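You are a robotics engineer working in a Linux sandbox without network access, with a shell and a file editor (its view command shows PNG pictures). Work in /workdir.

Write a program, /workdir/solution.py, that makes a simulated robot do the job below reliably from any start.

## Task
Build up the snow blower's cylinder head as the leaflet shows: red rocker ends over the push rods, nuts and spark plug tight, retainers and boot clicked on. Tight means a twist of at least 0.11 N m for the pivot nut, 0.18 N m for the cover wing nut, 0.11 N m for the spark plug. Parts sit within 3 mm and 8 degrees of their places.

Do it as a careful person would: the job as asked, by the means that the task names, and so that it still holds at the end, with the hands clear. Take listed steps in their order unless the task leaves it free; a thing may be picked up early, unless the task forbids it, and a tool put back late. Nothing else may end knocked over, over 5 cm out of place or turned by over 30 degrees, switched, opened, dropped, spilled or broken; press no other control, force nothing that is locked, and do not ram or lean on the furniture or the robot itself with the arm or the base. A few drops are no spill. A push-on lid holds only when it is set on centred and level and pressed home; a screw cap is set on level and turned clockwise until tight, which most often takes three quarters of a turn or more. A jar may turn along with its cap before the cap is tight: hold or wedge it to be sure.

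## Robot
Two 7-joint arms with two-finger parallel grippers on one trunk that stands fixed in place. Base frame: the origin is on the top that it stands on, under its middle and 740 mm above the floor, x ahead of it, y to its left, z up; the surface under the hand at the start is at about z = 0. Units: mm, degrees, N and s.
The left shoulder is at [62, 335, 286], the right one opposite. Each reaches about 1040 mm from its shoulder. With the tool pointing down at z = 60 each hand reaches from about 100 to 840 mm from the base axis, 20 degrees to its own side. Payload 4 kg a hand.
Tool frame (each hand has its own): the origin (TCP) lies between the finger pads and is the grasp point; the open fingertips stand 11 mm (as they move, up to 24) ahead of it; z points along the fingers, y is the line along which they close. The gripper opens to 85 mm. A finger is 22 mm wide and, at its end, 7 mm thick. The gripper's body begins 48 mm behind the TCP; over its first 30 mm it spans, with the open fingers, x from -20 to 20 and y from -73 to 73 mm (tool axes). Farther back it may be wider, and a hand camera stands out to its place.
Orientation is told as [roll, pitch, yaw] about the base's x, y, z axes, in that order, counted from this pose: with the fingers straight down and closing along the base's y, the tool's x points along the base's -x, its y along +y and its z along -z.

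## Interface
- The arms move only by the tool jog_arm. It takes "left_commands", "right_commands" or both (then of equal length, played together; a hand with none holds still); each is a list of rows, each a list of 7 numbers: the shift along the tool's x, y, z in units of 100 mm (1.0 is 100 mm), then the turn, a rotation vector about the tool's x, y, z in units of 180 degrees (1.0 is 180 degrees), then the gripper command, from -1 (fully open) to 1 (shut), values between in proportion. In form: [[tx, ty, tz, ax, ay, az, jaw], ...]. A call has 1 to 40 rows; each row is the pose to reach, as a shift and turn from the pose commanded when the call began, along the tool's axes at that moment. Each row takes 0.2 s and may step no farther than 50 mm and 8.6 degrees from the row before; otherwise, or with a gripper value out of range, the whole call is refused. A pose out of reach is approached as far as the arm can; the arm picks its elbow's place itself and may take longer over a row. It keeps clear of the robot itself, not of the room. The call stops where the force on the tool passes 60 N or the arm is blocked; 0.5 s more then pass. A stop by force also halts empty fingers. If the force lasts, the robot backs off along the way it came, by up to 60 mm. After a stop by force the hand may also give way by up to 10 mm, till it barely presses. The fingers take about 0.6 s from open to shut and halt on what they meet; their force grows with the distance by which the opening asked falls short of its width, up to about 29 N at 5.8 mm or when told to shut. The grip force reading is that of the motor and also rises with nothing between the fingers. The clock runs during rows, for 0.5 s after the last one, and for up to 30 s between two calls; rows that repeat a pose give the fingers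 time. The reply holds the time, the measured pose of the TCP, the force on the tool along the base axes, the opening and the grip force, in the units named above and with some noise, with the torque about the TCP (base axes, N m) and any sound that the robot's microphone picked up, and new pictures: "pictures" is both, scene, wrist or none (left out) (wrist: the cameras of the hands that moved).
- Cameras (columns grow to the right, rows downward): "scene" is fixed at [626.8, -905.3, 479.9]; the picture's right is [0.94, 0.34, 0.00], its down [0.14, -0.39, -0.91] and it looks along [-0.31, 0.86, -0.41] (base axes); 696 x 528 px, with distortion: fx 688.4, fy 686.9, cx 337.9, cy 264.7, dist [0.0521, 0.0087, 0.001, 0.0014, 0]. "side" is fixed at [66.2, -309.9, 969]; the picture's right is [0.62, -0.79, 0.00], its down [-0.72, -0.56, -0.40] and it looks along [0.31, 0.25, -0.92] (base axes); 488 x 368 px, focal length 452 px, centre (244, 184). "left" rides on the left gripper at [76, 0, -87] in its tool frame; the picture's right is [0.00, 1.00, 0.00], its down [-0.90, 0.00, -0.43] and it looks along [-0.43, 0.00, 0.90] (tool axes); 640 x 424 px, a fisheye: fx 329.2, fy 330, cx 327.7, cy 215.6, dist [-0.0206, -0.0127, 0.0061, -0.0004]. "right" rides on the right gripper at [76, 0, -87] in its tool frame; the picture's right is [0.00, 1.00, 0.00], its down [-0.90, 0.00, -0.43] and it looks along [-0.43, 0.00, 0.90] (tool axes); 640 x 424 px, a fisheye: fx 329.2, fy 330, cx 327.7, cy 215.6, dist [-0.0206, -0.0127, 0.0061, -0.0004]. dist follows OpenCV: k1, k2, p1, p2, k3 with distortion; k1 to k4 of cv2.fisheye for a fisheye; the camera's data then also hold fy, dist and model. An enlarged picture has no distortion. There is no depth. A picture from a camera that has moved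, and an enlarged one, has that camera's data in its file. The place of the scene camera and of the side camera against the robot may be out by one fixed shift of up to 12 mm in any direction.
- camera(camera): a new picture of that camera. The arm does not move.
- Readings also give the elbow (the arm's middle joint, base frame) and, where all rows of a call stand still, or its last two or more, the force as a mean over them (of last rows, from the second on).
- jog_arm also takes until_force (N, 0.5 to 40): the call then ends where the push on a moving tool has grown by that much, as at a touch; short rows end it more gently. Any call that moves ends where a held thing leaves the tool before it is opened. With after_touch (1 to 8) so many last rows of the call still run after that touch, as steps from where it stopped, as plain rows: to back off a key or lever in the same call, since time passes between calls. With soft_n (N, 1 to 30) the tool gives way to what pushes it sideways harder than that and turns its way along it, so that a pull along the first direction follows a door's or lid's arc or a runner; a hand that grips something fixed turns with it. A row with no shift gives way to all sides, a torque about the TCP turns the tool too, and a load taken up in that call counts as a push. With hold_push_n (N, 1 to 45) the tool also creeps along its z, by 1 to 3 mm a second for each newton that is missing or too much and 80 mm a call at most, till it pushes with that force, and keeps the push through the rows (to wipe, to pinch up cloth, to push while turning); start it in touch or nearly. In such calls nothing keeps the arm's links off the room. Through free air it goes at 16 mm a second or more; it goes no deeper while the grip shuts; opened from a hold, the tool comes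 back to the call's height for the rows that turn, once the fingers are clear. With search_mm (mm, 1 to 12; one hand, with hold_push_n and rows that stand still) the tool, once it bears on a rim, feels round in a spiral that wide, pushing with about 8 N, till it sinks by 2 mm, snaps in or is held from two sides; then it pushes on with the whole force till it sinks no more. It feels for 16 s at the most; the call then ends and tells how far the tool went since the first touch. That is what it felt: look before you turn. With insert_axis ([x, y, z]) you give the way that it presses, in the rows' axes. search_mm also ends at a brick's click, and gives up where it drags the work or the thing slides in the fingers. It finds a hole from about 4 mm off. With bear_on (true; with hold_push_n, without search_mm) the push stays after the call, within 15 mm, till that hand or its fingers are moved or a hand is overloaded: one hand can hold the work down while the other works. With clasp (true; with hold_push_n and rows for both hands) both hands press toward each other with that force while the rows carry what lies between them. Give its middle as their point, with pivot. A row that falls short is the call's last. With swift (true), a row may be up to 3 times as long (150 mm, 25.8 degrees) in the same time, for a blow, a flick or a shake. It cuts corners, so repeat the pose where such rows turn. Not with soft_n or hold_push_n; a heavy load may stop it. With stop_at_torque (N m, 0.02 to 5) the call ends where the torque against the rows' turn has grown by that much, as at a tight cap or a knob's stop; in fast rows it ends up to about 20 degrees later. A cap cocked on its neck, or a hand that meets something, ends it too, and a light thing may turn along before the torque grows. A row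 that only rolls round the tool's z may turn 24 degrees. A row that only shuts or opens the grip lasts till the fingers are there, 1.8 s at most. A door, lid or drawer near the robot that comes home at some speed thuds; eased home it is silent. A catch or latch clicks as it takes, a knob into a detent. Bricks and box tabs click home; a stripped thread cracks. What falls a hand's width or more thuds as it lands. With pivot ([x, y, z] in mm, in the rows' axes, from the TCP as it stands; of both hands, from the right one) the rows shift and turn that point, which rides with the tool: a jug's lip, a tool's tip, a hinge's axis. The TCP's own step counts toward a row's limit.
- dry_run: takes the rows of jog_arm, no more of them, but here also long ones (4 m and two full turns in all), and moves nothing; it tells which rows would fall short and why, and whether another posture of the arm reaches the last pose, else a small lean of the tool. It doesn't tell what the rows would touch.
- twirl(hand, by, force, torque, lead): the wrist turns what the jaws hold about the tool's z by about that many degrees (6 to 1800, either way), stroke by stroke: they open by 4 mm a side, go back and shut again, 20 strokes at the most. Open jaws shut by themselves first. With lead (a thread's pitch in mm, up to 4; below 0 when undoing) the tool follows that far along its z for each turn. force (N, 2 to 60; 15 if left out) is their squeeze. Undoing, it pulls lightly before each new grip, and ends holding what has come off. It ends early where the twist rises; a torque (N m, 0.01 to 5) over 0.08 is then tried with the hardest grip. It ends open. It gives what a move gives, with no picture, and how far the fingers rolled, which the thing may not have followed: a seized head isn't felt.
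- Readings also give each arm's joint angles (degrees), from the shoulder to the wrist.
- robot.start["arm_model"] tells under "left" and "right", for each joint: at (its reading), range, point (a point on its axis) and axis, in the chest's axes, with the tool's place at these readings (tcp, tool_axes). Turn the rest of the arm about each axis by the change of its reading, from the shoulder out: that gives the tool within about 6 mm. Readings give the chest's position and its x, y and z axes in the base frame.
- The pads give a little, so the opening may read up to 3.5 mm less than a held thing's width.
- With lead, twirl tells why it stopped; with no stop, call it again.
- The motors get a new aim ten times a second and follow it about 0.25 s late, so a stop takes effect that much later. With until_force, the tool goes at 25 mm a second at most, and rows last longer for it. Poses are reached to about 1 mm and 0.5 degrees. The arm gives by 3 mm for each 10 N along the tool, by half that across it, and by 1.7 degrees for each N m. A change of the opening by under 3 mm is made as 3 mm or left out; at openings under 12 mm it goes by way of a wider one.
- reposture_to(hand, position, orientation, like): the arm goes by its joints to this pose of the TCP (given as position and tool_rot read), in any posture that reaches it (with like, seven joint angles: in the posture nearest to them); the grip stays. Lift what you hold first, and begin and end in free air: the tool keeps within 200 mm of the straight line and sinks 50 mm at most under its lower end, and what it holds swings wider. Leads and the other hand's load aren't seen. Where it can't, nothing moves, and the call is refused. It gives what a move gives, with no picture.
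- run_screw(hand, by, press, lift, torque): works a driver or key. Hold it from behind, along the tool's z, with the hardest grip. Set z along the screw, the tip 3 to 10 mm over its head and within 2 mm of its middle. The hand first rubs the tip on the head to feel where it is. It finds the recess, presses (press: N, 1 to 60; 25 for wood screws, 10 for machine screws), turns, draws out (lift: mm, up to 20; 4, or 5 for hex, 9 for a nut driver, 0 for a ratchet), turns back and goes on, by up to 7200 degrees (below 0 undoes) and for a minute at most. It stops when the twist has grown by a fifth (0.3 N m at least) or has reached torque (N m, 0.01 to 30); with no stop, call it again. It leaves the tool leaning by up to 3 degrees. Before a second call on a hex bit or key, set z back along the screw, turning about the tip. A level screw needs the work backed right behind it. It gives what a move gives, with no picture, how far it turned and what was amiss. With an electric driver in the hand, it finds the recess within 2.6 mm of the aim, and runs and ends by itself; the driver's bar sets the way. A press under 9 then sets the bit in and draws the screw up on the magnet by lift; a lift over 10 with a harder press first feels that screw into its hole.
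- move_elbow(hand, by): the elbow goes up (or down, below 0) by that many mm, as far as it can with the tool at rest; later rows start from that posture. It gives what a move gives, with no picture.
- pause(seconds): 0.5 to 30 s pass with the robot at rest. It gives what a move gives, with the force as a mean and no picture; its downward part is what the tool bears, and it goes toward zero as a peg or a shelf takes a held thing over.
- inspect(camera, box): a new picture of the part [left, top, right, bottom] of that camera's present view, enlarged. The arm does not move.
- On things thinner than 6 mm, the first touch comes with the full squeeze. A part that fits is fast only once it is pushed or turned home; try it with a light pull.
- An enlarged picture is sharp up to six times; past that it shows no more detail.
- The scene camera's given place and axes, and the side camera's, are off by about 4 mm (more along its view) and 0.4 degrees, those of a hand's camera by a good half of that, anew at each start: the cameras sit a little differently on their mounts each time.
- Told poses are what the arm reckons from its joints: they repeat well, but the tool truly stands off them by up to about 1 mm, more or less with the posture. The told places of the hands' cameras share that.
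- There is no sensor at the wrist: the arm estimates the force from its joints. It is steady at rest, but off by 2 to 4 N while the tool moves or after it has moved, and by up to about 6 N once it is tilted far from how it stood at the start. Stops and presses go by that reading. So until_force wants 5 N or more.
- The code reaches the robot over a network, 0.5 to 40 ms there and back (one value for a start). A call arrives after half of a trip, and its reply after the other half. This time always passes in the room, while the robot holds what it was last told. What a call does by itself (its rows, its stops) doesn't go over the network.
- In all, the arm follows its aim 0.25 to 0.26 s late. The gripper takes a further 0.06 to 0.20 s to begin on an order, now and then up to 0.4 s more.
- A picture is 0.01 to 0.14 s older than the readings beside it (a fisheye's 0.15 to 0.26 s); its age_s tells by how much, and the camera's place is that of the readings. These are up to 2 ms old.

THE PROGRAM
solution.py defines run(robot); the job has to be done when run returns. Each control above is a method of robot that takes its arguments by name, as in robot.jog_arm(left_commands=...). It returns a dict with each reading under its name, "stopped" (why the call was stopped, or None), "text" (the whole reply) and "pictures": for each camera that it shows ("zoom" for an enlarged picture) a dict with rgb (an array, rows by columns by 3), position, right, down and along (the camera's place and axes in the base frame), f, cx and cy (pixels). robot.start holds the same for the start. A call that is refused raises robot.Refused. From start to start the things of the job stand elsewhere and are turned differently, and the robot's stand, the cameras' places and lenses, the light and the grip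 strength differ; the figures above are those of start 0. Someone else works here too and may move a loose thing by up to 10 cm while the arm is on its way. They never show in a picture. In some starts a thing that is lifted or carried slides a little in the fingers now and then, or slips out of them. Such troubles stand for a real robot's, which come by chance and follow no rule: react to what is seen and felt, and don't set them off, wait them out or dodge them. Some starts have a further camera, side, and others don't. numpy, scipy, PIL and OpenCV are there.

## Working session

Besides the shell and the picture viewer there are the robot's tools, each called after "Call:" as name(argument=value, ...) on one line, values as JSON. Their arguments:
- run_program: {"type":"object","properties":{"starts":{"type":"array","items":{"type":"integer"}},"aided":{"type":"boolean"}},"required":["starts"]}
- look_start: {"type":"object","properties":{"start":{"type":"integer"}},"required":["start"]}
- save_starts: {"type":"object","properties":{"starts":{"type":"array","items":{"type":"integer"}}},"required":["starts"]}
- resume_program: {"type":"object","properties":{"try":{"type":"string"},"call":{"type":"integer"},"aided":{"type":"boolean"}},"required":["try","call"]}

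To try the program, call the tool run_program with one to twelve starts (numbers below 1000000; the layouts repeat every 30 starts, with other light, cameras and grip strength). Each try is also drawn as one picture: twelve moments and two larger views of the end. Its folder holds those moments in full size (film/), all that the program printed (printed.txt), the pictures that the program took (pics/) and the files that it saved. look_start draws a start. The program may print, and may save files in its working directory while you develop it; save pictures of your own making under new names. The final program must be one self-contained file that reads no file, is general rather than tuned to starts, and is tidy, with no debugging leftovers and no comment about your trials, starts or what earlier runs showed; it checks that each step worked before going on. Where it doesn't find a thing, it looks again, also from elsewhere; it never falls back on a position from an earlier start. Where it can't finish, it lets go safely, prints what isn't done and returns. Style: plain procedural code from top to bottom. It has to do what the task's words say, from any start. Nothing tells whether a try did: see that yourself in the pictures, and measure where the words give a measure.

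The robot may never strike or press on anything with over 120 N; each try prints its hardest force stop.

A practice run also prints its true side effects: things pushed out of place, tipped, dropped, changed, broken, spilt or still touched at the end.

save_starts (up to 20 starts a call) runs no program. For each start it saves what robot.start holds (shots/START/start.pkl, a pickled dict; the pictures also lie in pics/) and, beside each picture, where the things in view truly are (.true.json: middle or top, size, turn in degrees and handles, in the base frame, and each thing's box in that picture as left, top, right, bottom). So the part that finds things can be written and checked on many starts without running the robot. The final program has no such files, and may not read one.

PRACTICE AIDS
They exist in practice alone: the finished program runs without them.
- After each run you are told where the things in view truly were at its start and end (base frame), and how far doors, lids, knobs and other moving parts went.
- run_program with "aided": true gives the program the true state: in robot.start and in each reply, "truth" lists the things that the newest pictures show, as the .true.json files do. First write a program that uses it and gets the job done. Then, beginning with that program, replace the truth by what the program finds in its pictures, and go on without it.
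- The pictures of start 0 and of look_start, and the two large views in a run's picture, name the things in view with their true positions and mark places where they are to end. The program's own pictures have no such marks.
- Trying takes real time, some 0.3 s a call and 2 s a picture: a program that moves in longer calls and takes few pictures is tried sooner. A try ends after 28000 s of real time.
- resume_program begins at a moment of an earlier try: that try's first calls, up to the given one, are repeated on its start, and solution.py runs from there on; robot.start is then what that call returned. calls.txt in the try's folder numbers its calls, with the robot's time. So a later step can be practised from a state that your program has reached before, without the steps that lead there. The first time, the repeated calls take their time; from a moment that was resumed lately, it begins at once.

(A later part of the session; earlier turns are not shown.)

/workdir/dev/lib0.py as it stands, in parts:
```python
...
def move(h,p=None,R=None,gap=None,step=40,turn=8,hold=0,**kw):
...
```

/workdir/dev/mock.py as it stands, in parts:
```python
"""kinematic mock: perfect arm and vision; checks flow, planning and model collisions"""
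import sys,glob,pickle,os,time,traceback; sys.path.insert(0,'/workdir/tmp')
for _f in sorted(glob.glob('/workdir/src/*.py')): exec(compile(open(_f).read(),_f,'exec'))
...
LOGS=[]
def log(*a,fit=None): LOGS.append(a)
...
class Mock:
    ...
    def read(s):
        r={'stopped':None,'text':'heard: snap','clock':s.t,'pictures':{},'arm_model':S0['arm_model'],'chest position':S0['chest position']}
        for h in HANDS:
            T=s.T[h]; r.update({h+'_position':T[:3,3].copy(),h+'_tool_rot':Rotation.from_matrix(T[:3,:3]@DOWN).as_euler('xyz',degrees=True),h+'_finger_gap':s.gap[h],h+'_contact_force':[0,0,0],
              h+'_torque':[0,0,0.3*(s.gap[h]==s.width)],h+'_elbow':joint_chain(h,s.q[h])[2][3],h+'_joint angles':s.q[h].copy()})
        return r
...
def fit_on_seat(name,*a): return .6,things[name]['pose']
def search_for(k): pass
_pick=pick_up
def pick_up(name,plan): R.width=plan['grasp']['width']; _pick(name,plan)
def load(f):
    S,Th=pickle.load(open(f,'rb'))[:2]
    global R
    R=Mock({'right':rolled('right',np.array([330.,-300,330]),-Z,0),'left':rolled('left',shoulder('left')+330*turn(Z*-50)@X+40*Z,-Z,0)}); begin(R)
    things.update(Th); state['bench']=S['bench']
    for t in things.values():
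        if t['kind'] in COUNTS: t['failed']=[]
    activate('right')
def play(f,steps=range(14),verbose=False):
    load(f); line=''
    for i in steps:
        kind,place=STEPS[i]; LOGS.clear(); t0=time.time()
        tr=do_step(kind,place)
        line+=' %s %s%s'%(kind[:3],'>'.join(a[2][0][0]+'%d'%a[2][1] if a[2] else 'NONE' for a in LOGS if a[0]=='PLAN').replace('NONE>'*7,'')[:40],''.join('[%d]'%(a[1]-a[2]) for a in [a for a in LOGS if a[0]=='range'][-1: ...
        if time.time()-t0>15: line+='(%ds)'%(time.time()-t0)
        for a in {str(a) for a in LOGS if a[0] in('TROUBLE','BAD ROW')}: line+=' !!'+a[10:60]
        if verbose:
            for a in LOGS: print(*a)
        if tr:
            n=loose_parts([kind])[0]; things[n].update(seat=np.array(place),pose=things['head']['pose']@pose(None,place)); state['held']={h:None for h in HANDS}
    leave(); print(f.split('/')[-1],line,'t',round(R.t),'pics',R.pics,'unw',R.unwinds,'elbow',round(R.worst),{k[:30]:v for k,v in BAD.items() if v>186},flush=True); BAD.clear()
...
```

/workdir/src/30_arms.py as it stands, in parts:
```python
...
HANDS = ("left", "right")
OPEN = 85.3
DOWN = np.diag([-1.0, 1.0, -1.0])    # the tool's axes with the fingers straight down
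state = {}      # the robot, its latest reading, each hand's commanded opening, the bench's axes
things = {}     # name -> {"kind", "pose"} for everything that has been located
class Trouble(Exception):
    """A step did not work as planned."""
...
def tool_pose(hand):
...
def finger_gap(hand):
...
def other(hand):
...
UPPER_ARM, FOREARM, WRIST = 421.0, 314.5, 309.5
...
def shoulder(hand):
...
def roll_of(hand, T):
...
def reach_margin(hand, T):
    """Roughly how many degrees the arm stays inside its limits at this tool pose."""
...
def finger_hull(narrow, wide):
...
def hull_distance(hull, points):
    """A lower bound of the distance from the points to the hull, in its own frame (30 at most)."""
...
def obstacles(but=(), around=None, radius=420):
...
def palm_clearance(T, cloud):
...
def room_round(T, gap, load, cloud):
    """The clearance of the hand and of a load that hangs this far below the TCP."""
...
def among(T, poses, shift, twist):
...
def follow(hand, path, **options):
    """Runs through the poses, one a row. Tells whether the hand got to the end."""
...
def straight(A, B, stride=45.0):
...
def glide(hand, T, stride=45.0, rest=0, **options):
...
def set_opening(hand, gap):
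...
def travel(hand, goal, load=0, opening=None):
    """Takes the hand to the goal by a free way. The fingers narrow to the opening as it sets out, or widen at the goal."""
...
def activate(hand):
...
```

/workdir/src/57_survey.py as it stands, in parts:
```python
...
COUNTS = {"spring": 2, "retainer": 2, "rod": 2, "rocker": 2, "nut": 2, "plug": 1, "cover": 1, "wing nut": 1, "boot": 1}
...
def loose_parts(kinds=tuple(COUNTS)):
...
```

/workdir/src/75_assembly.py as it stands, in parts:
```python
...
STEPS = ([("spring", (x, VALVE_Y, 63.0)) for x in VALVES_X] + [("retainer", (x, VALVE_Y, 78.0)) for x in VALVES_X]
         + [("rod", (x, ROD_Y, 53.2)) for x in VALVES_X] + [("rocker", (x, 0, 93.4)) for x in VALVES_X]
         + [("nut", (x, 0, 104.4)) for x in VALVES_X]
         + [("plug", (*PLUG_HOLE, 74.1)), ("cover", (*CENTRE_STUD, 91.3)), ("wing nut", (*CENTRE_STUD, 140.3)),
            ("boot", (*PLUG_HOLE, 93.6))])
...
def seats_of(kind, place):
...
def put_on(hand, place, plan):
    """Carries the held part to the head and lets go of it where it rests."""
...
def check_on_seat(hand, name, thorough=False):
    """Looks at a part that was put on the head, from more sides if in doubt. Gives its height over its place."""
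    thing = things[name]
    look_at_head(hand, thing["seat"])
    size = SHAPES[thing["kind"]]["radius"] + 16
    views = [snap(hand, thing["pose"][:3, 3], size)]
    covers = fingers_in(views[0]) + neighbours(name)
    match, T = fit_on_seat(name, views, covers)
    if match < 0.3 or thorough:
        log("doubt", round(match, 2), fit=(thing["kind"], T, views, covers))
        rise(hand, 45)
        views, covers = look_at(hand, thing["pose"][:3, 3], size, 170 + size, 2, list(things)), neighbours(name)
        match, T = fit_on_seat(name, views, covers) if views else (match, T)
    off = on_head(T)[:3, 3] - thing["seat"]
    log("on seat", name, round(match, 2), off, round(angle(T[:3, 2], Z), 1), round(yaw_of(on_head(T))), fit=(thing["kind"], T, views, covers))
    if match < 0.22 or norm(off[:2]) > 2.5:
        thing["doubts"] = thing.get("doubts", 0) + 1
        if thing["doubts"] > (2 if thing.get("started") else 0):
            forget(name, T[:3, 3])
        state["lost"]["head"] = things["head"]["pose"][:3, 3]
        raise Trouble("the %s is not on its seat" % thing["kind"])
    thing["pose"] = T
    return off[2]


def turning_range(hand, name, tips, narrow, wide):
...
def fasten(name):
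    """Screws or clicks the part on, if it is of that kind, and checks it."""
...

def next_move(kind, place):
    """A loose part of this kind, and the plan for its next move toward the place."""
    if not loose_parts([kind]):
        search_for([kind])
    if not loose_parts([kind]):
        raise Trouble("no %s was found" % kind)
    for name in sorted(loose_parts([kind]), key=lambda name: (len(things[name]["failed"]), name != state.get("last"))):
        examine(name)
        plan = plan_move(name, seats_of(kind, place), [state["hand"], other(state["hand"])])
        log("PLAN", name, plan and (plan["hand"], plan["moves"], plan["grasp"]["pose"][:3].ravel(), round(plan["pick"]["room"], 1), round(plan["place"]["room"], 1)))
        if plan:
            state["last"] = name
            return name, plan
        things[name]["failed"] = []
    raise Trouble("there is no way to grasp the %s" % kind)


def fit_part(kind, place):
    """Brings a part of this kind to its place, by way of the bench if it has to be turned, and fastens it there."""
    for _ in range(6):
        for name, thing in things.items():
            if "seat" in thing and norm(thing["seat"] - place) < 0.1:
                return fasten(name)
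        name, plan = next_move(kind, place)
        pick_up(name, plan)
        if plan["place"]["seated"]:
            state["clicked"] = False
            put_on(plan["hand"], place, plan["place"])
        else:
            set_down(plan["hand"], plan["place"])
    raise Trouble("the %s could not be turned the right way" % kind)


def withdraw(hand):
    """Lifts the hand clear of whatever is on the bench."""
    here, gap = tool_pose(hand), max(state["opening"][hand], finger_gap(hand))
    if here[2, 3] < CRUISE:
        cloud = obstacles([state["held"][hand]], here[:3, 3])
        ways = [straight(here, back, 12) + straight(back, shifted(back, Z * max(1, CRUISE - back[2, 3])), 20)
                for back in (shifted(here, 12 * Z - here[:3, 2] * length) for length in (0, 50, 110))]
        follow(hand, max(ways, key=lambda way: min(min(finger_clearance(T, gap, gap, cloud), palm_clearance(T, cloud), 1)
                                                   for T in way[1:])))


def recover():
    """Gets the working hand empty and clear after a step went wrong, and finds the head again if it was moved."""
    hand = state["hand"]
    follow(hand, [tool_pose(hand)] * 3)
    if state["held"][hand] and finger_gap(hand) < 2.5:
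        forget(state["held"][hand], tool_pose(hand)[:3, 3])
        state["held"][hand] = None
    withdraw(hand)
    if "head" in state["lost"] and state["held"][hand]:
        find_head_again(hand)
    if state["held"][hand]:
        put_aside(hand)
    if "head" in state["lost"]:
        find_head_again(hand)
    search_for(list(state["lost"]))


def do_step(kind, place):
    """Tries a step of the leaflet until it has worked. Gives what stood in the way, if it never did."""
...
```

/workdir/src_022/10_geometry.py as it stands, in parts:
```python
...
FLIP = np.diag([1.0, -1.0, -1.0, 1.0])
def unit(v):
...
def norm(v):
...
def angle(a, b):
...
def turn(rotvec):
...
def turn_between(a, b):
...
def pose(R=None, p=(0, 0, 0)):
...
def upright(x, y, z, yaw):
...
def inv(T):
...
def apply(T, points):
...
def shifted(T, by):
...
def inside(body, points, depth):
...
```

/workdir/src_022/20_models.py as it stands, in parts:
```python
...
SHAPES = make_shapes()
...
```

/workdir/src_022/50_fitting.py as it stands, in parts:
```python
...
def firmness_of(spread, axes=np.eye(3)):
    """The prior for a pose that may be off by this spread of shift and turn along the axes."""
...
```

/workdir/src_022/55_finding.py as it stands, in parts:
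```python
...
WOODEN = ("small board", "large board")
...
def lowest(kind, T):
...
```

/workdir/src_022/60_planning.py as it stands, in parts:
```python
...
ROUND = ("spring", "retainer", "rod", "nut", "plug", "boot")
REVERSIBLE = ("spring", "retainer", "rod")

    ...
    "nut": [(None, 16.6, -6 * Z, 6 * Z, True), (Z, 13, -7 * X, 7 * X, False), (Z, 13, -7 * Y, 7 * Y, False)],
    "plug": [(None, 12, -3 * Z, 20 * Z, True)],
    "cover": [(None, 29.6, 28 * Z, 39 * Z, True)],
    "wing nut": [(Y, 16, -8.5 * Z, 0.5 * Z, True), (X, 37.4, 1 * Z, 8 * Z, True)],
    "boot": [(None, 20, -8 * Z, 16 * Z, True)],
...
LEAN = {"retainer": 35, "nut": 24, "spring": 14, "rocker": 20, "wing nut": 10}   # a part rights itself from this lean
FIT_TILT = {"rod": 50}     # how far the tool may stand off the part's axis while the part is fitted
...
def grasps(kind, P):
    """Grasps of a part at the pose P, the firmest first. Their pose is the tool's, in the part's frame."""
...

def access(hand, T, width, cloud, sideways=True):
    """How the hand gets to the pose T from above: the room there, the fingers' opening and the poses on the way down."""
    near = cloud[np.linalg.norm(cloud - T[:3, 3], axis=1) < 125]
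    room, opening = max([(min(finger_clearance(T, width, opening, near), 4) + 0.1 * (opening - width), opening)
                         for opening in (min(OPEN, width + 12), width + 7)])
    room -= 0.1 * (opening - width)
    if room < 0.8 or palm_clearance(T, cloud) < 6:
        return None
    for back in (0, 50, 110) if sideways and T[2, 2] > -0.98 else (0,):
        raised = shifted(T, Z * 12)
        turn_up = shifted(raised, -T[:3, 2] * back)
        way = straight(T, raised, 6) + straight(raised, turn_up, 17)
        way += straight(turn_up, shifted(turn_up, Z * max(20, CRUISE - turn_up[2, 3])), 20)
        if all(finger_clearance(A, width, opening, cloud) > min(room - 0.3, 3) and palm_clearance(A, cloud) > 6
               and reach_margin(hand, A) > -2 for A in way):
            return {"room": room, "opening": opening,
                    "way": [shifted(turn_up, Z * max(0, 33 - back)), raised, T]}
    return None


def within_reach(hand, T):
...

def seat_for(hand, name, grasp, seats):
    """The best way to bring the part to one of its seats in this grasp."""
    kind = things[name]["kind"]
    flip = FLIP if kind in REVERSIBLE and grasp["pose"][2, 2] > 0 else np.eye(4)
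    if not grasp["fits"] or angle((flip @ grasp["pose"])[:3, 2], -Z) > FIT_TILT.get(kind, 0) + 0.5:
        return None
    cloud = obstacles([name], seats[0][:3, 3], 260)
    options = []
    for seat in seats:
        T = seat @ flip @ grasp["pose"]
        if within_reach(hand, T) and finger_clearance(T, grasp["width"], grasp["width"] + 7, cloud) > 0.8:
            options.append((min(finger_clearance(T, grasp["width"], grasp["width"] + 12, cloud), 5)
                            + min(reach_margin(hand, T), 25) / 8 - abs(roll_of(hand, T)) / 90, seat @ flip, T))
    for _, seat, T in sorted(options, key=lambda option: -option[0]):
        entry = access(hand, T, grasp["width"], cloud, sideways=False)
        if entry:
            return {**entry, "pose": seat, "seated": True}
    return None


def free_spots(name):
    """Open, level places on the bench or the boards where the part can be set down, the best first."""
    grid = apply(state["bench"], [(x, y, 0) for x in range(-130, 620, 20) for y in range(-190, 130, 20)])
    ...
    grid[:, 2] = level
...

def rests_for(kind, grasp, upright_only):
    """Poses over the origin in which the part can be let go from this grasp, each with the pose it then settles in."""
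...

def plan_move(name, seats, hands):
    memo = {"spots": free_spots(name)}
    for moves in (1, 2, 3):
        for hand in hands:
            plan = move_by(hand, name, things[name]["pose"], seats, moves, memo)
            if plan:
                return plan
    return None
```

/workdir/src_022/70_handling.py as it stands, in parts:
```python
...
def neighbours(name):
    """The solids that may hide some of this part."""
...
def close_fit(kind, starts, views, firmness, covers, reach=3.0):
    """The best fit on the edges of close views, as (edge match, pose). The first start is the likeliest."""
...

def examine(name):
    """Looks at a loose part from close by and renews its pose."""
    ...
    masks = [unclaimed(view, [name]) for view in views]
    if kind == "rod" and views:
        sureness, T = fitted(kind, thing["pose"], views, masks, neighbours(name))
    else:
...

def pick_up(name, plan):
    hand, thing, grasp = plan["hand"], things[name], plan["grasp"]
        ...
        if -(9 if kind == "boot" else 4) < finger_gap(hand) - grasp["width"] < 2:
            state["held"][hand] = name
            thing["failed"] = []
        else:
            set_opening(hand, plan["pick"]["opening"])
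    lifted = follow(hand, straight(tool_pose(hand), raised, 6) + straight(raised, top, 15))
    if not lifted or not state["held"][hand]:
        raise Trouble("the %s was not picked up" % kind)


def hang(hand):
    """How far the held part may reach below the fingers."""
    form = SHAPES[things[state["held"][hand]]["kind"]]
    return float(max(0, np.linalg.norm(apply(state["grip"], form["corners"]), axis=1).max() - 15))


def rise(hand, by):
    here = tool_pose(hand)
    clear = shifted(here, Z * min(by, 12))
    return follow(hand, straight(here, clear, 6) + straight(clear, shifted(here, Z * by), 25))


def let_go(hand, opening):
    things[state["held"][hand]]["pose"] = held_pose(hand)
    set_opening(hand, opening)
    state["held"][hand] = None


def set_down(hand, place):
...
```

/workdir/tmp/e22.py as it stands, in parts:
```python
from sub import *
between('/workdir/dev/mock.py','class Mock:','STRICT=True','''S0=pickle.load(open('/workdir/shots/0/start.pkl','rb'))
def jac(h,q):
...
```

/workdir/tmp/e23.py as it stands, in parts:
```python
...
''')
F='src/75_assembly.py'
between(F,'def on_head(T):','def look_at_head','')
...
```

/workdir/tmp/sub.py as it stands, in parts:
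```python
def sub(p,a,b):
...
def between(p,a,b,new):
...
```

```bash
cd /workdir; cat > tmp/e24.py <<'E'
import sys; sys.path.insert(0,'/workdir/tmp')
from sub import *
P='src/60_planning.py'; F='src/75_assembly.py'; H='src/70_handling.py'
sub(F,'(2 if thing.get("started") else 0)','(3 if thing.get("started") else 1)')
sub(P,'REVERSIBLE = ("spring", "retainer", "rod")','REVERSIBLE = ("spring", "rod")')
sub(P,'''    "plug": [(None, 12, -3 * Z, 20 * Z, True)],''','''    "plug": [(None, 12, -3 * Z, 20 * Z, True), (Z, 59.6, -2.4 * X, 2.4 * X, False), (Z, 59.6, -2.4 * Y, 2.4 * Y, False)],''')
sub(P,'''(X, 37.4, 1 * Z, 8 * Z, True)],''','''(X, 37.4, 1 * Z, 8 * Z, True),
                 (Y, 4, (15, 0, -1), (15, 0, 8), False), (Y, 4, (-15, 0, -1), (-15, 0, 8), False)],''')
sub(P,'''def access(hand, T, width, cloud, sideways=True):''','''def access(hand, T, width, cloud, sideways=True, spare=(12, 7)):''')
sub(P,'''                         for opening in (min(OPEN, width + 12), width + 7)])''','''                         for opening in np.minimum(OPEN, np.add(width, spare)).tolist()])''')
sub(P,'''def seat_for(''','''def awkwardness(hand, T):
    """How near the arm comes to its limits at this pose; 0 at best."""
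    heading = np.degrees(np.arctan2(*(T[:3, 3] - WRIST * T[:3, 2] - shoulder(hand))[1::-1]))
    return abs(roll_of(hand, T)) / 150 + max(0, 20 - reach_margin(hand, T)) / 12 + max(0, abs(heading) - 100) / 25


def seat_for(''')
sub(P,'''                            + min(reach_margin(hand, T), 25) / 8 - abs(roll_of(hand, T)) / 90, seat @ flip, T))''','''                            - 1.6 * awkwardness(hand, T), seat @ flip, T))''')
between(P,'def free_spots(name):','def rests_for','''def openness(name, points):
    """For places on the bench: the height of the surface, the room round them, and how good they are for this part."""
    cloud = obstacles([name])
    level, room = np.zeros(len(points)), cKDTree(cloud[cloud[:, 2] > 14, :2]).query(points[:, :2])[0]
    for board in WOODEN:
        size = SHAPES[board]["corners"][:, :2].max(axis=0)
        beyond = (np.abs(apply(inv(things[board]["pose"]), points)[:, :2]) - size).max(axis=1)
        level[beyond < 0] = 11.8
        room = np.minimum(room, np.where(beyond < 0, -2.2 * beyond, beyond + 5))
    low_parts = [thing["pose"][:2, 3] for other_name, thing in things.items() if other_name != name]
    room = np.minimum(room, cKDTree(low_parts).query(points[:, :2])[0] - 10)
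    tall = cKDTree(cloud[cloud[:, 2] > 85, :2]).query(points[:, :2])[0]
    return level, room, np.minimum(room, 65) + np.minimum(tall, 170) / 4


def free_spots(name):
    """Open, level places on the bench or the boards where the part can be set down, the best first."""
    grid = apply(state["bench"], [(x, y, 0) for x in range(-130, 620, 20) for y in range(-190, 130, 20)])
    grid[:, 2], room, merit = openness(name, grid)
    spots = []
    for i in np.argsort(np.linalg.norm(grid - things[name]["pose"][:3, 3], axis=1) / 15 - merit):
        if room[i] > max(34, SHAPES[things[name]["kind"]]["radius"] + 8) and all(norm(grid[i] - spot) > 70 for spot in spots):
            spots.append(grid[i])
    return spots[:7]


''')
between(P,'def rests_for','def plan_move','''def rests_for(kind, grasp, moves):
    """Poses over the origin in which the part can be let go from this grasp, each with the pose it then settles in.

    Each of the moves that are to follow, bar the last, can turn the part by a quarter."""
    z = grasp["pose"][:3, 2]
    ups = [Z, -Z] if kind in REVERSIBLE or moves > 2 and kind not in ("plug", "cover") else [Z]
    if moves > 1 or kind == "rod":
        ups += {"rocker": [X, -X], "wing nut": [Y, -Y], "cover": []}.get(kind, [unit(-z * (1, 1, 0))] if abs(z[2]) < 0.99 else [])
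    rests = []
    for up in ups:
        if kind == "rod" and abs(up[2]) > 0.5 or angle(up, -z) > 57 + LEAN.get(kind, 0):
            continue
        lean = min(LEAN.get(kind, 0) if abs(up[2]) > 0.5 else 10, max(0, angle(up, -z) - 30)) * (kind in LEAN)
        held, settled = [pose(turn_between(u, Z)) for u in (turn(unit(np.cross(up, -z)) * lean) @ up, up)]
        held, settled = [shifted(P, -Z * lowest(kind, P)) for P in (held, settled)]
        low = apply(held @ grasp["pose"], finger_hull(grasp["width"], grasp["width"] + 7)["corners"])[:, 2].min()
        if 1.3 - low < (5 if kind == "rocker" else 2.5 if kind in LEAN else 0.3) and angle(up, -z) - lean < 57.5:
            rests.append((shifted(held, Z * max(0, 1.3 - low)), settled))
    return rests


def rest_for(hand, name, grasp, seats, moves, memo):
    """A way to set the part down from this grasp, so that this many more moves bring it to its seat."""
    kind, G = things[name]["kind"], grasp["pose"]
    for held, settled in rests_for(kind, grasp, moves):
        for number, (spot, cloud) in enumerate(memo["spots"]):
            places = [upright(*spot, yaw) for yaw in range(0, 360, 20)]
            places = [place for place in places if within_reach(hand, place @ held @ G)]
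            for place in sorted(places, key=lambda place: awkwardness(hand, place @ held @ G)):
                P = place @ settled
                key = (number, moves, *np.round(P[:3, 2] * 2), *np.round(P[:3, 1] * 2 * (kind not in ROUND)))
                entry = memo.get(key, True) and memo["tries"] > 0 and access(hand, place @ held @ G, grasp["width"], cloud)
                if entry and key not in memo:
                    memo[key] = any(move_by(either, name, P, seats, moves, memo, 1) for either in (hand, other(hand)))
                    memo["tries"] -= not memo[key]
                if entry and memo[key]:
                    return {**entry, "pose": place @ held, "settled": P, "seated": False}
    return None


def move_by(hand, name, P, seats, moves, memo, choices=6):
    """The first of this many moves that bring the part from the pose P to its seat."""
    kind = things[name]["kind"]
    cloud = obstacles([name], P[:3, 3])
    own = SHAPES[kind]["cloud"]
    best, tried = {"merit": -np.inf}, {}
    for grasp in grasps(kind, P):
        G, width = grasp["pose"], grasp["width"]
        if grasp["merit"] + 3.3 < best["merit"] or choices == 0:
            break
        off_axis = min(grasp["off axis"], 180 - grasp["off axis"]) if kind in REVERSIBLE else grasp["off axis"]
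        if moves == 1 and (not grasp["fits"] or off_axis > FIT_TILT.get(kind, 0) + 0.5) or tried.get(grasp["family"], 0) > 3:
            continue
        if moves > 1 and not rests_for(kind, grasp, moves - 1) or among(P @ G, things[name]["failed"], 12, 20):
            continue
        if grasp["family"] not in tried:
            tried[grasp["family"]] = 0 if within_reach(hand, P @ G) and palm_clearance(P @ G, cloud) > 0 else 9
        merit = grasp["merit"] - awkwardness(hand, P @ G)
        pick = tried[grasp["family"]] < 9 and merit + 3.3 > best["merit"] and access(hand, P @ G, width, cloud)
        if not pick or hull_distance(finger_hull(pick["opening"], pick["opening"]), apply(inv(G), own)) < 1.5:
            continue
        merit += min(pick["room"], 3.5)
        if merit <= best["merit"]:
            continue
        place = seat_for(hand, name, grasp, seats) if moves == 1 else rest_for(hand, name, grasp, seats, moves - 1, memo)
        tried[grasp["family"]] += 1
        if place:
            choices -= 1
            best = max(best, {"hand": hand, "grasp": grasp, "pick": pick, "place": place, "moves": moves,
                              "merit": merit - awkwardness(hand, place["way"][-1])}, key=lambda move: move["merit"])
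    return best if "hand" in best else None


''')
between(P,'def plan_move',None,'''def plan_move(name, seats, hands):
    memo = {"spots": [(spot, obstacles([name], spot)) for spot in free_spots(name)]}
    for moves in (1, 2, 3, 4):
        for hand in hands:
            memo["tries"] = 25
            plan = move_by(hand, name, things[name]["pose"], seats, moves, memo)
            if plan:
                return plan
    return None


# --------------------------------------------------------------------------------------
# Planning a push, for a part that lies where no grasp will do
# --------------------------------------------------------------------------------------

PUSH_GAP = 6


def push_ends(name):
    """The shifts along the bench that are free and take the part to a more open place, the best first."""
    T, kind = things[name]["pose"], things[name]["kind"]
    points = apply(T, SHAPES[kind]["cloud"][::3])
    bodies = [(body, inv(thing["pose"])) for other_name, thing in things.items() for body in SHAPES[thing["kind"]]["solids"]
              if other_name != name and norm(thing["pose"][:3, 3] - T[:3, 3]) < SHAPES[thing["kind"]]["radius"] + 110]
    shifts = []
    for heading in range(0, 360, 15):
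        for length in range(10, 71, 10):
            shift = length * turn(Z * heading) @ X
            if any(inside(body, apply(to_body, points + shift), 2.5).any() for body, to_body in bodies):
                break
            shifts += [shift] * (length > 10)
    merit = openness(name, T[:3, 3] + np.array([0 * X, *shifts]))[2]
    return [shifts[i] for i in np.argsort(-merit[1:]) if merit[1 + i] > merit[0] + 3]


def push_start(name, R, direction, height):
    """The tool pose with the fingertips at this height just behind the part, if it stands that high."""
    points = apply(things[name]["pose"], SHAPES[things[name]["kind"]]["cloud"])
    if points[:, 2].max() < height + 4.5 or points[:, 2].min() > height:
        return None
    hull = finger_hull(PUSH_GAP, PUSH_GAP)
    corners = hull["corners"] @ R.T
    nose = corners[corners[:, 2] < corners[:, 2].min() + 4].mean(axis=0)
    T = pose(R, (points[points[:, 2] > height + 2].mean(axis=0) - nose) * (1, 1, 0) + Z * (height - corners[:, 2].min()))
    while hull_distance(hull, apply(inv(T), points)) < 3:
        T = shifted(T, -1.5 * direction)
    return T


def plan_push(name, hands):
    """A push with the fingertips, as the hand, its way to the start and its pose at the end."""
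    middle = things[name]["pose"][:3, 3]
    others, everything = obstacles([name], middle), obstacles((), middle)
    turns = [turn(Z * yaw) @ turn(Y * tilt) @ turn(Z * spin) @ DOWN for tilt in (0, 25, 45)
             for yaw in range(0, 360, 30 if tilt else 15) for spin in ((0, 90, 180, 270) if tilt else (0,))]
    stances = [(hand, R, awkwardness(hand, T) + angle(R[:, 2], -Z) / 25) for hand in hands for R in turns
               for T in [pose(R, middle - R[:, 2] * 20)] if within_reach(hand, T) and palm_clearance(T, others) > -12]
    for shift in push_ends(name):
        direction = unit(shift)
        for hand, R, _ in sorted(stances, key=lambda stance: stance[2] - 3 * min(0, stance[1][:, 2] @ direction)):
            square = max(abs(R[:, 0] @ direction), abs(R[:, 1] @ direction), R[:, 2] @ direction + 0.3) > 0.9
            for start in [push_start(name, R, direction, height) for height in (2.5, 14.3)] if square else ():
                if start is None or not within_reach(hand, start) or among(start, things[name]["failed"], 12, 20):
                    continue
                end = shifted(start, shift + 3 * direction)
                entry = (within_reach(hand, end) and access(hand, start, PUSH_GAP, everything, spare=(0,))
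                         and all(room_round(T, PUSH_GAP, 0, others) > 1.2 and palm_clearance(T, others) > 6
                                 for T in straight(start, end, 8))
                         and access(hand, end, PUSH_GAP, others, spare=(0,)))
                if entry:
                    return hand, access(hand, start, PUSH_GAP, everything, spare=(0,))["way"], end
    return None
''')
sub(H,'''def examine(name):''','''def carried_way_up(before, T):
    """The pose T of a retainer with the way up that it had before. One that toppled lies on the face it fell toward."""
    up = before[:3, 2]
    if abs(up @ T[:3, 2]) < 0.35:
        up = -Z * (up[:2] @ (T - before)[:2, 3])
    return T if up @ T[:3, 2] >= 0 else T @ FLIP


def examine(name):''')
sub(H,'''    if kind == "rod" and views:
        sureness, T''','''    if views and lowest(kind, thing["pose"]) > 18:
        starts = [shifted(thing["pose"], Z * lift) for lift in (0, -4, 4)]
        match, T = close_fit(kind, starts, views, firmness_of((2, 2, 3, 5, 5, 10)), neighbours(name))
        sureness = match + 0.2
    elif views and kind == "rod":
        sureness, T''')
sub(H,'''    thing["pose"] = T


def held_pose''','''    thing["pose"] = carried_way_up(thing["pose"], T) if kind == "retainer" else T


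def held_pose''')
sub(H,'''            state["held"][hand] = name
            thing["failed"] = []
        else:
            set_opening(hand, plan["pick"]["opening"])
    lifted = follow(hand, straight(tool_pose(hand), raised, 6) + straight(raised, top, 15))
    if not lifted or not state["held"][hand]:
        raise Trouble("the %s was not picked up" % kind)
''','''            state["held"][hand] = name
        if not state["held"][hand] or not glide(hand, raised, 6, until_force=16) and finger_gap(hand) > 2.5:
            state["held"][hand] = None
            set_opening(hand, plan["pick"]["opening"])
    if state["held"][hand]:
        thing["failed"] = []
    if not follow(hand, straight(tool_pose(hand), raised, 6) + straight(raised, top, 15)) or not state["held"][hand]:
        raise Trouble("the %s was not picked up" % kind)


def push(name, hand, way, end):
    """Slides the part along the bench with the fingertips."""
    top, raised, start = way
    activate(hand)
    things[name]["failed"].append(start)
    travel(hand, top, opening=PUSH_GAP)
    glide(hand, raised, 15, 2)
    if not glide(hand, start, 6, 1, until_force=9):
        raise Trouble("the fingers did not get down behind the %s" % things[name]["kind"])
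    glide(hand, end, 5, 1, until_force=10)
    direction = unit((end - start)[:3, 3])
    pushed = (tool_pose(hand) - start)[:3, 3] @ direction - 3
    things[name]["pose"] = shifted(things[name]["pose"], direction * max(0, pushed))
    glide(hand, shifted(tool_pose(hand), -5 * direction), 5)
    withdraw(hand)
''')
s=open(F).read(); i=s.index('def withdraw(hand):'); j=s.index('def recover():'); w=s[i:j]; open(F,'w').write(s[:i]+s[j:])
sub(H,'def pick_up(name, plan):',w+'def pick_up(name, plan):')
between(F,'def next_move','def recover','''def next_move(kind, place):
    """A loose part of this kind and the plan for its next move toward the place. With no plan, it has been pushed instead."""
    if not loose_parts([kind]):
        search_for([kind])
    names = sorted(loose_parts([kind]), key=lambda name: (len(things[name]["failed"]), name != state.get("last")))
    names = [name for name in names if lowest(kind, things[name]["pose"]) > 18] or names
    if not names:
        raise Trouble("no %s was found" % kind)
    for name in names:
        examine(name)
        plan = plan_move(name, seats_of(kind, place), [state["hand"], other(state["hand"])])
        log("PLAN", name, plan and (plan["hand"], plan["moves"], plan["grasp"]["pose"][:3].ravel(), round(plan["pick"]["room"], 1), round(plan["place"]["room"], 1)))
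        if plan:
            state["last"] = name
            return name, plan
    for name in names:
        shove = plan_push(name, HANDS)
        log("PUSH", name, shove and (shove[0], shove[1][-1][:3].ravel(), shove[2][:3, 3]))
        if shove:
            push(name, *shove)
            return name, None
        things[name]["failed"] = []
    raise Trouble("there is no way to grasp the %s" % kind)


def fit_part(kind, place):
    """Brings a part of this kind to its place, by way of the bench if it has to be turned, and fastens it there."""
    for _ in range(8):
        for name, thing in things.items():
            if "seat" in thing and norm(thing["seat"] - place) < 0.1:
                return fasten(name)
        name, plan = next_move(kind, place)
        if plan:
            pick_up(name, plan)
            if plan["place"]["seated"]:
                state["clicked"] = False
                put_on(plan["hand"], place, plan["place"])
            else:
                set_down(plan["hand"], plan["place"])
    raise Trouble("the %s could not be turned the right way" % kind)


''')
M='/workdir/dev/mock.py'
sub(M,'''def search_for(k): pass''','''def search_for(k): pass
def fit_head(g,*a): return .6,g[0]
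_click=click_on
def click_on(hand,name):
    t=things[name]; wrong=t.pop('wrong',0); R.text='' if wrong else 'heard: snap'; state['clicked']=False
    try: _click(hand,name)
    finally: R.text='heard: snap'
''')
sub(M,"'text':'heard: snap'","'text':getattr(s,'text','heard: snap')")
sub(M,'''        if t['kind'] in COUNTS: t['failed']=[]
''','''        if t['kind'] in COUNTS: t['failed']=[]
        if t['kind']=='retainer':
            if t['pose'][2,2]<0: t['pose']=t['pose']@FLIP
            if t['pose'][2,3]<12: t['wrong']=1
''')
sub(M,"for a in LOGS if a[0]=='PLAN')","for a in [(b[0],b[1],b[2] and b[0]=='PUSH' and (b[2][0].upper(),0) or b[2]) for b in LOGS if b[0] in('PLAN','PUSH')])")
sub(M,"line+=' !!'+a[10:60]","line+=' !!'+a[10:60] if 'click' not in a else '~'")
E
python3 tmp/e24.py; cat dev/allmock.sh; cd dev; export OMP_NUM_THREADS=1; (timeout 550 python3 mock.py worlds/4 worlds/10 worlds/11 worlds/12 > ../tmp/a0.txt 2>&1 &) ; timeout 550 python3 mock.py worlds/13 worlds/21 worlds/23 worlds/26 > ../tmp/a1.txt 2>&1; sleep 5; cat ../tmp/a0.txt ../tmp/a1.txt
```

```text
#!/bin/bash
cd /workdir/dev; export OMP_NUM_THREADS=1
for k in ${@:-$(seq 0 29)}; do echo worlds/$k; done | xargs -P2 -n1 python3 mock.py 2>&1 | sed -E 's/ (spr|ret|rod|roc|nut|plu|cov|win|boo) ([rl])1 / \2 /g; s/ (spr|ret|rod|roc|nut|plu|cov|win|boo) ([rl])1 / \2 /g' | cut -c1-330 > ../tmp/all.txt; sort -n ../tmp/all.txt
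Traceback (most recent call last):
  File "/workdir/dev/mock.py", line 108, in <module>
    try: play(f)
         ~~~~^^^
  File "/workdir/dev/mock.py", line 104, in play
    n=loose_parts([kind])[0]; things[n].update(seat=np.array(place),pose=things['head']['pose']@pose(None,place)); state['held']={h:None for h in HANDS}
      ~~~~~~~~~~~~~~~~~~~^^^
IndexError: list index out of range
worlds/4
10  spr r1 spr r1 ret r1 ret r1 rod r1 rod r1 roc r3>l2>l1 roc l1 nut r1[80] nut r3>l2>l1[80] plu l3>r2>r1[296] cov r1 win r2>r1[296] boo r2>r1 t 1093 pics 172 unw 12 elbow 175 {}
11  spr r1 spr r1 ret r1 ret r1 rod r1 rod r1 roc r1 roc r2>l1 nut l1[80] nut l1[84] plu r3>r2>r1[296] cov r1 win r1[296] boo r2>r1 t 917 pics 156 unw 7 elbow 164 {}
13  spr r2>l1 spr l1 ret l2>l1 ret NONE>NONE(51s) !!, 'there is no way to grasp the retainer') rod r1 rod r1 roc r1 roc r1 nut r1[84] nut r3>l2>l1[80] plu l3>r2>r1[296] cov r1 win r1[296] boo r2>r1 t 1238 pics 166 unw 22 elbow 174 {'limit right q7 arrive<drive<tr': 189, 'limit right q7 glide<set_down': 197, 'limit right q7 rise<set_down': 195}
21  spr r1 spr r1 ret r1 ret r1 rod r1 rod r1 roc r1 roc l3>l2>l1 nut l2>l1[84] nut l2>l1[84] plu r3>r2>r1[296] cov r1 win r1[296] boo r2>r1 t 1011 pics 168 unw 12 elbow 176 {}
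Traceback (most recent call last):
  File "/workdir/dev/mock.py", line 108, in <module>
    try: play(f)
         ~~~~^^^
  File "/workdir/dev/mock.py", line 104, in play
    n=loose_parts([kind])[0]; things[n].update(seat=np.array(place),pose=things['head']['pose']@pose(None,place)); state['held']={h:None for h in HANDS}
      ~~~~~~~~~~~~~~~~~~~^^^
IndexError: list index out of range
Traceback (most recent call last):
  File "/workdir/dev/mock.py", line 108, in <module>
    try: play(f)
         ~~~~^^^
  File "/workdir/dev/mock.py", line 104, in play
    n=loose_parts([kind])[0]; things[n].update(seat=np.array(place),pose=things['head']['pose']@pose(None,place)); state['held']={h:None for h in HANDS}
      ~~~~~~~~~~~~~~~~~~~^^^
IndexError: list index out of range
worlds/23
worlds/26
```

```bash
cd /workdir/dev; export OMP_NUM_THREADS=1; sed -i "s/^        if tr:$/        if tr and not loose_parts([kind]): print(f,line,[str(a)[:150] for a in LOGS[:8]]); return\n        if tr:/" mock.py; cat > ../tmp/t.py <<'E'
import sys; sys.path.insert(0,'/workdir/dev')
from mock import *
w,i=int(sys.argv[1]),int(sys.argv[2]); load('worlds/%d'%w)
for k,p in STEPS[:i]:
    n=max(loose_parts([k]),key=lambda n:things[n]['pose'][0,3]); things[n].update(seat=np.array(p),pose=things['head']['pose']@pose(None,p))
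t=time.time(); print(do_step(*STEPS[i]),time.time()-t)
for a in LOGS[:int(sys.argv[3])]: print(*a)
E
(timeout 250 python3 ../tmp/t.py 4 1 12 > ../tmp/a0.txt 2>&1 &); timeout 250 python3 ../tmp/t.py 23 12 12; sleep 3; cat ../tmp/a0.txt
```

```text
None 3.5939645767211914
examine wing nut 1 0.8 (array([ 434.09, -358.22,   11.83]), array([-0.46, -0.22,  0.86]))
PLAN wing nut 1 ('right', 2, array([ 0.87, -0.  , -0.5 , 24.69,  0.  , -1.  ,  0.  ,  0.  , -0.5 , -0.  , -0.87, 20.28]), 4.0, np.float64(2.8))
standoff 0.6 [0. 0. 0. 0. 0. 0.]
gap 4 4
in hand 0.6 [-0.  0.  0.  0.  0.  0.]
examine wing nut 1 0.8 (array([ 380.89, -411.98,    9.1 ]), array([ 0., -0.,  1.]))
PLAN wing nut 1 ('right', 1, array([-0.  ,  1.  ,  0.  ,  0.  ,  1.  ,  0.  ,  0.  ,  0.  ,  0.  ,  0.  , -1.  , 22.51]), 4.0, 4.0)
standoff 0.6 [0. 0. 0. 0. 0. 0.]
gap 37.4 37.4
head 0.6 [0. 0. 0. 0. 0. 0.]
in hand 0.6 [ 0.  0. -0.  0. -0. -0.]
head 0.6 [0. 0. 0. 0. 0. 0.]
Traceback (most recent call last):
  File "/workdir/dev/mock.py", line 108, in <module>
    for f in sys.argv[1:]:
             ^^^^^^^
  File "/workdir/dev/mock.py", line 104, in play
    if tr:
    
IndexError: list index out of range
worlds/12
```

```bash
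cd /workdir; ls; ls src dev tmp | head -120; wc -l src/*.py; ps aux | grep python | head
```

```text
__pycache__
dev
pics
runs
shots
solution.py
src
src_019
src_022
start0
tmp
dev:
allmock.sh
cal.pkl
close0.pkl
close1.pkl
collect.py
data.py
dims.py
e1.py
e2.py
e3.py
fit0.py
full.py
lib0.py
m_head.py
m_head2.py
mk.sh
mock.py
off.py
rec.py
survey.py
t.py
t_cal.py
t_cal2.py
t_close.py
t_col.py
t_head.py
t_look.py
t_nut.py
t_plan.py
t_ret.py
t_ret2.py
t_route.py
t_why.py
t_zone.py
truth.pkl
truthdata.py
util.py
worlds
x1.py
x2.py
x3.py
x4.py
x5.py
x6.py
x7.py
x8.py

src:
10_geometry.py
20_models.py
30_arms.py
40_cameras.py
50_fitting.py
55_finding.py
57_survey.py
60_planning.py
70_handling.py
75_assembly.py
79_run.py

tmp:
a0.txt
a1.txt
all.txt
e21.py
e22.py
e23.py
e24.py
ed.py
kin.py
kin2.py
kin3.py
lg.sh
log.txt
m.png
m0.png
m1.png
m2.png
mont.py
sc0.png
sc10.png
sc20.png
sub.py
t.py
top.py
truth.py
   182 src/10_geometry.py
   112 src/20_models.py
   416 src/30_arms.py
   119 src/40_cameras.py
   114 src/50_fitting.py
   232 src/55_finding.py
   262 src/57_survey.py
   302 src/60_planning.py
   210 src/70_handling.py
   398 src/75_assembly.py
    21 src/79_run.py
  2368 total
agent     8260  0.0  0.0   7696  3220 ?        S    21:07   0:00 timeout 250 python3 ../tmp/t.py 4 1 12
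agent     8286  0.0  0.0   4320  2652 ?        S    21:08   0:00 grep python
```

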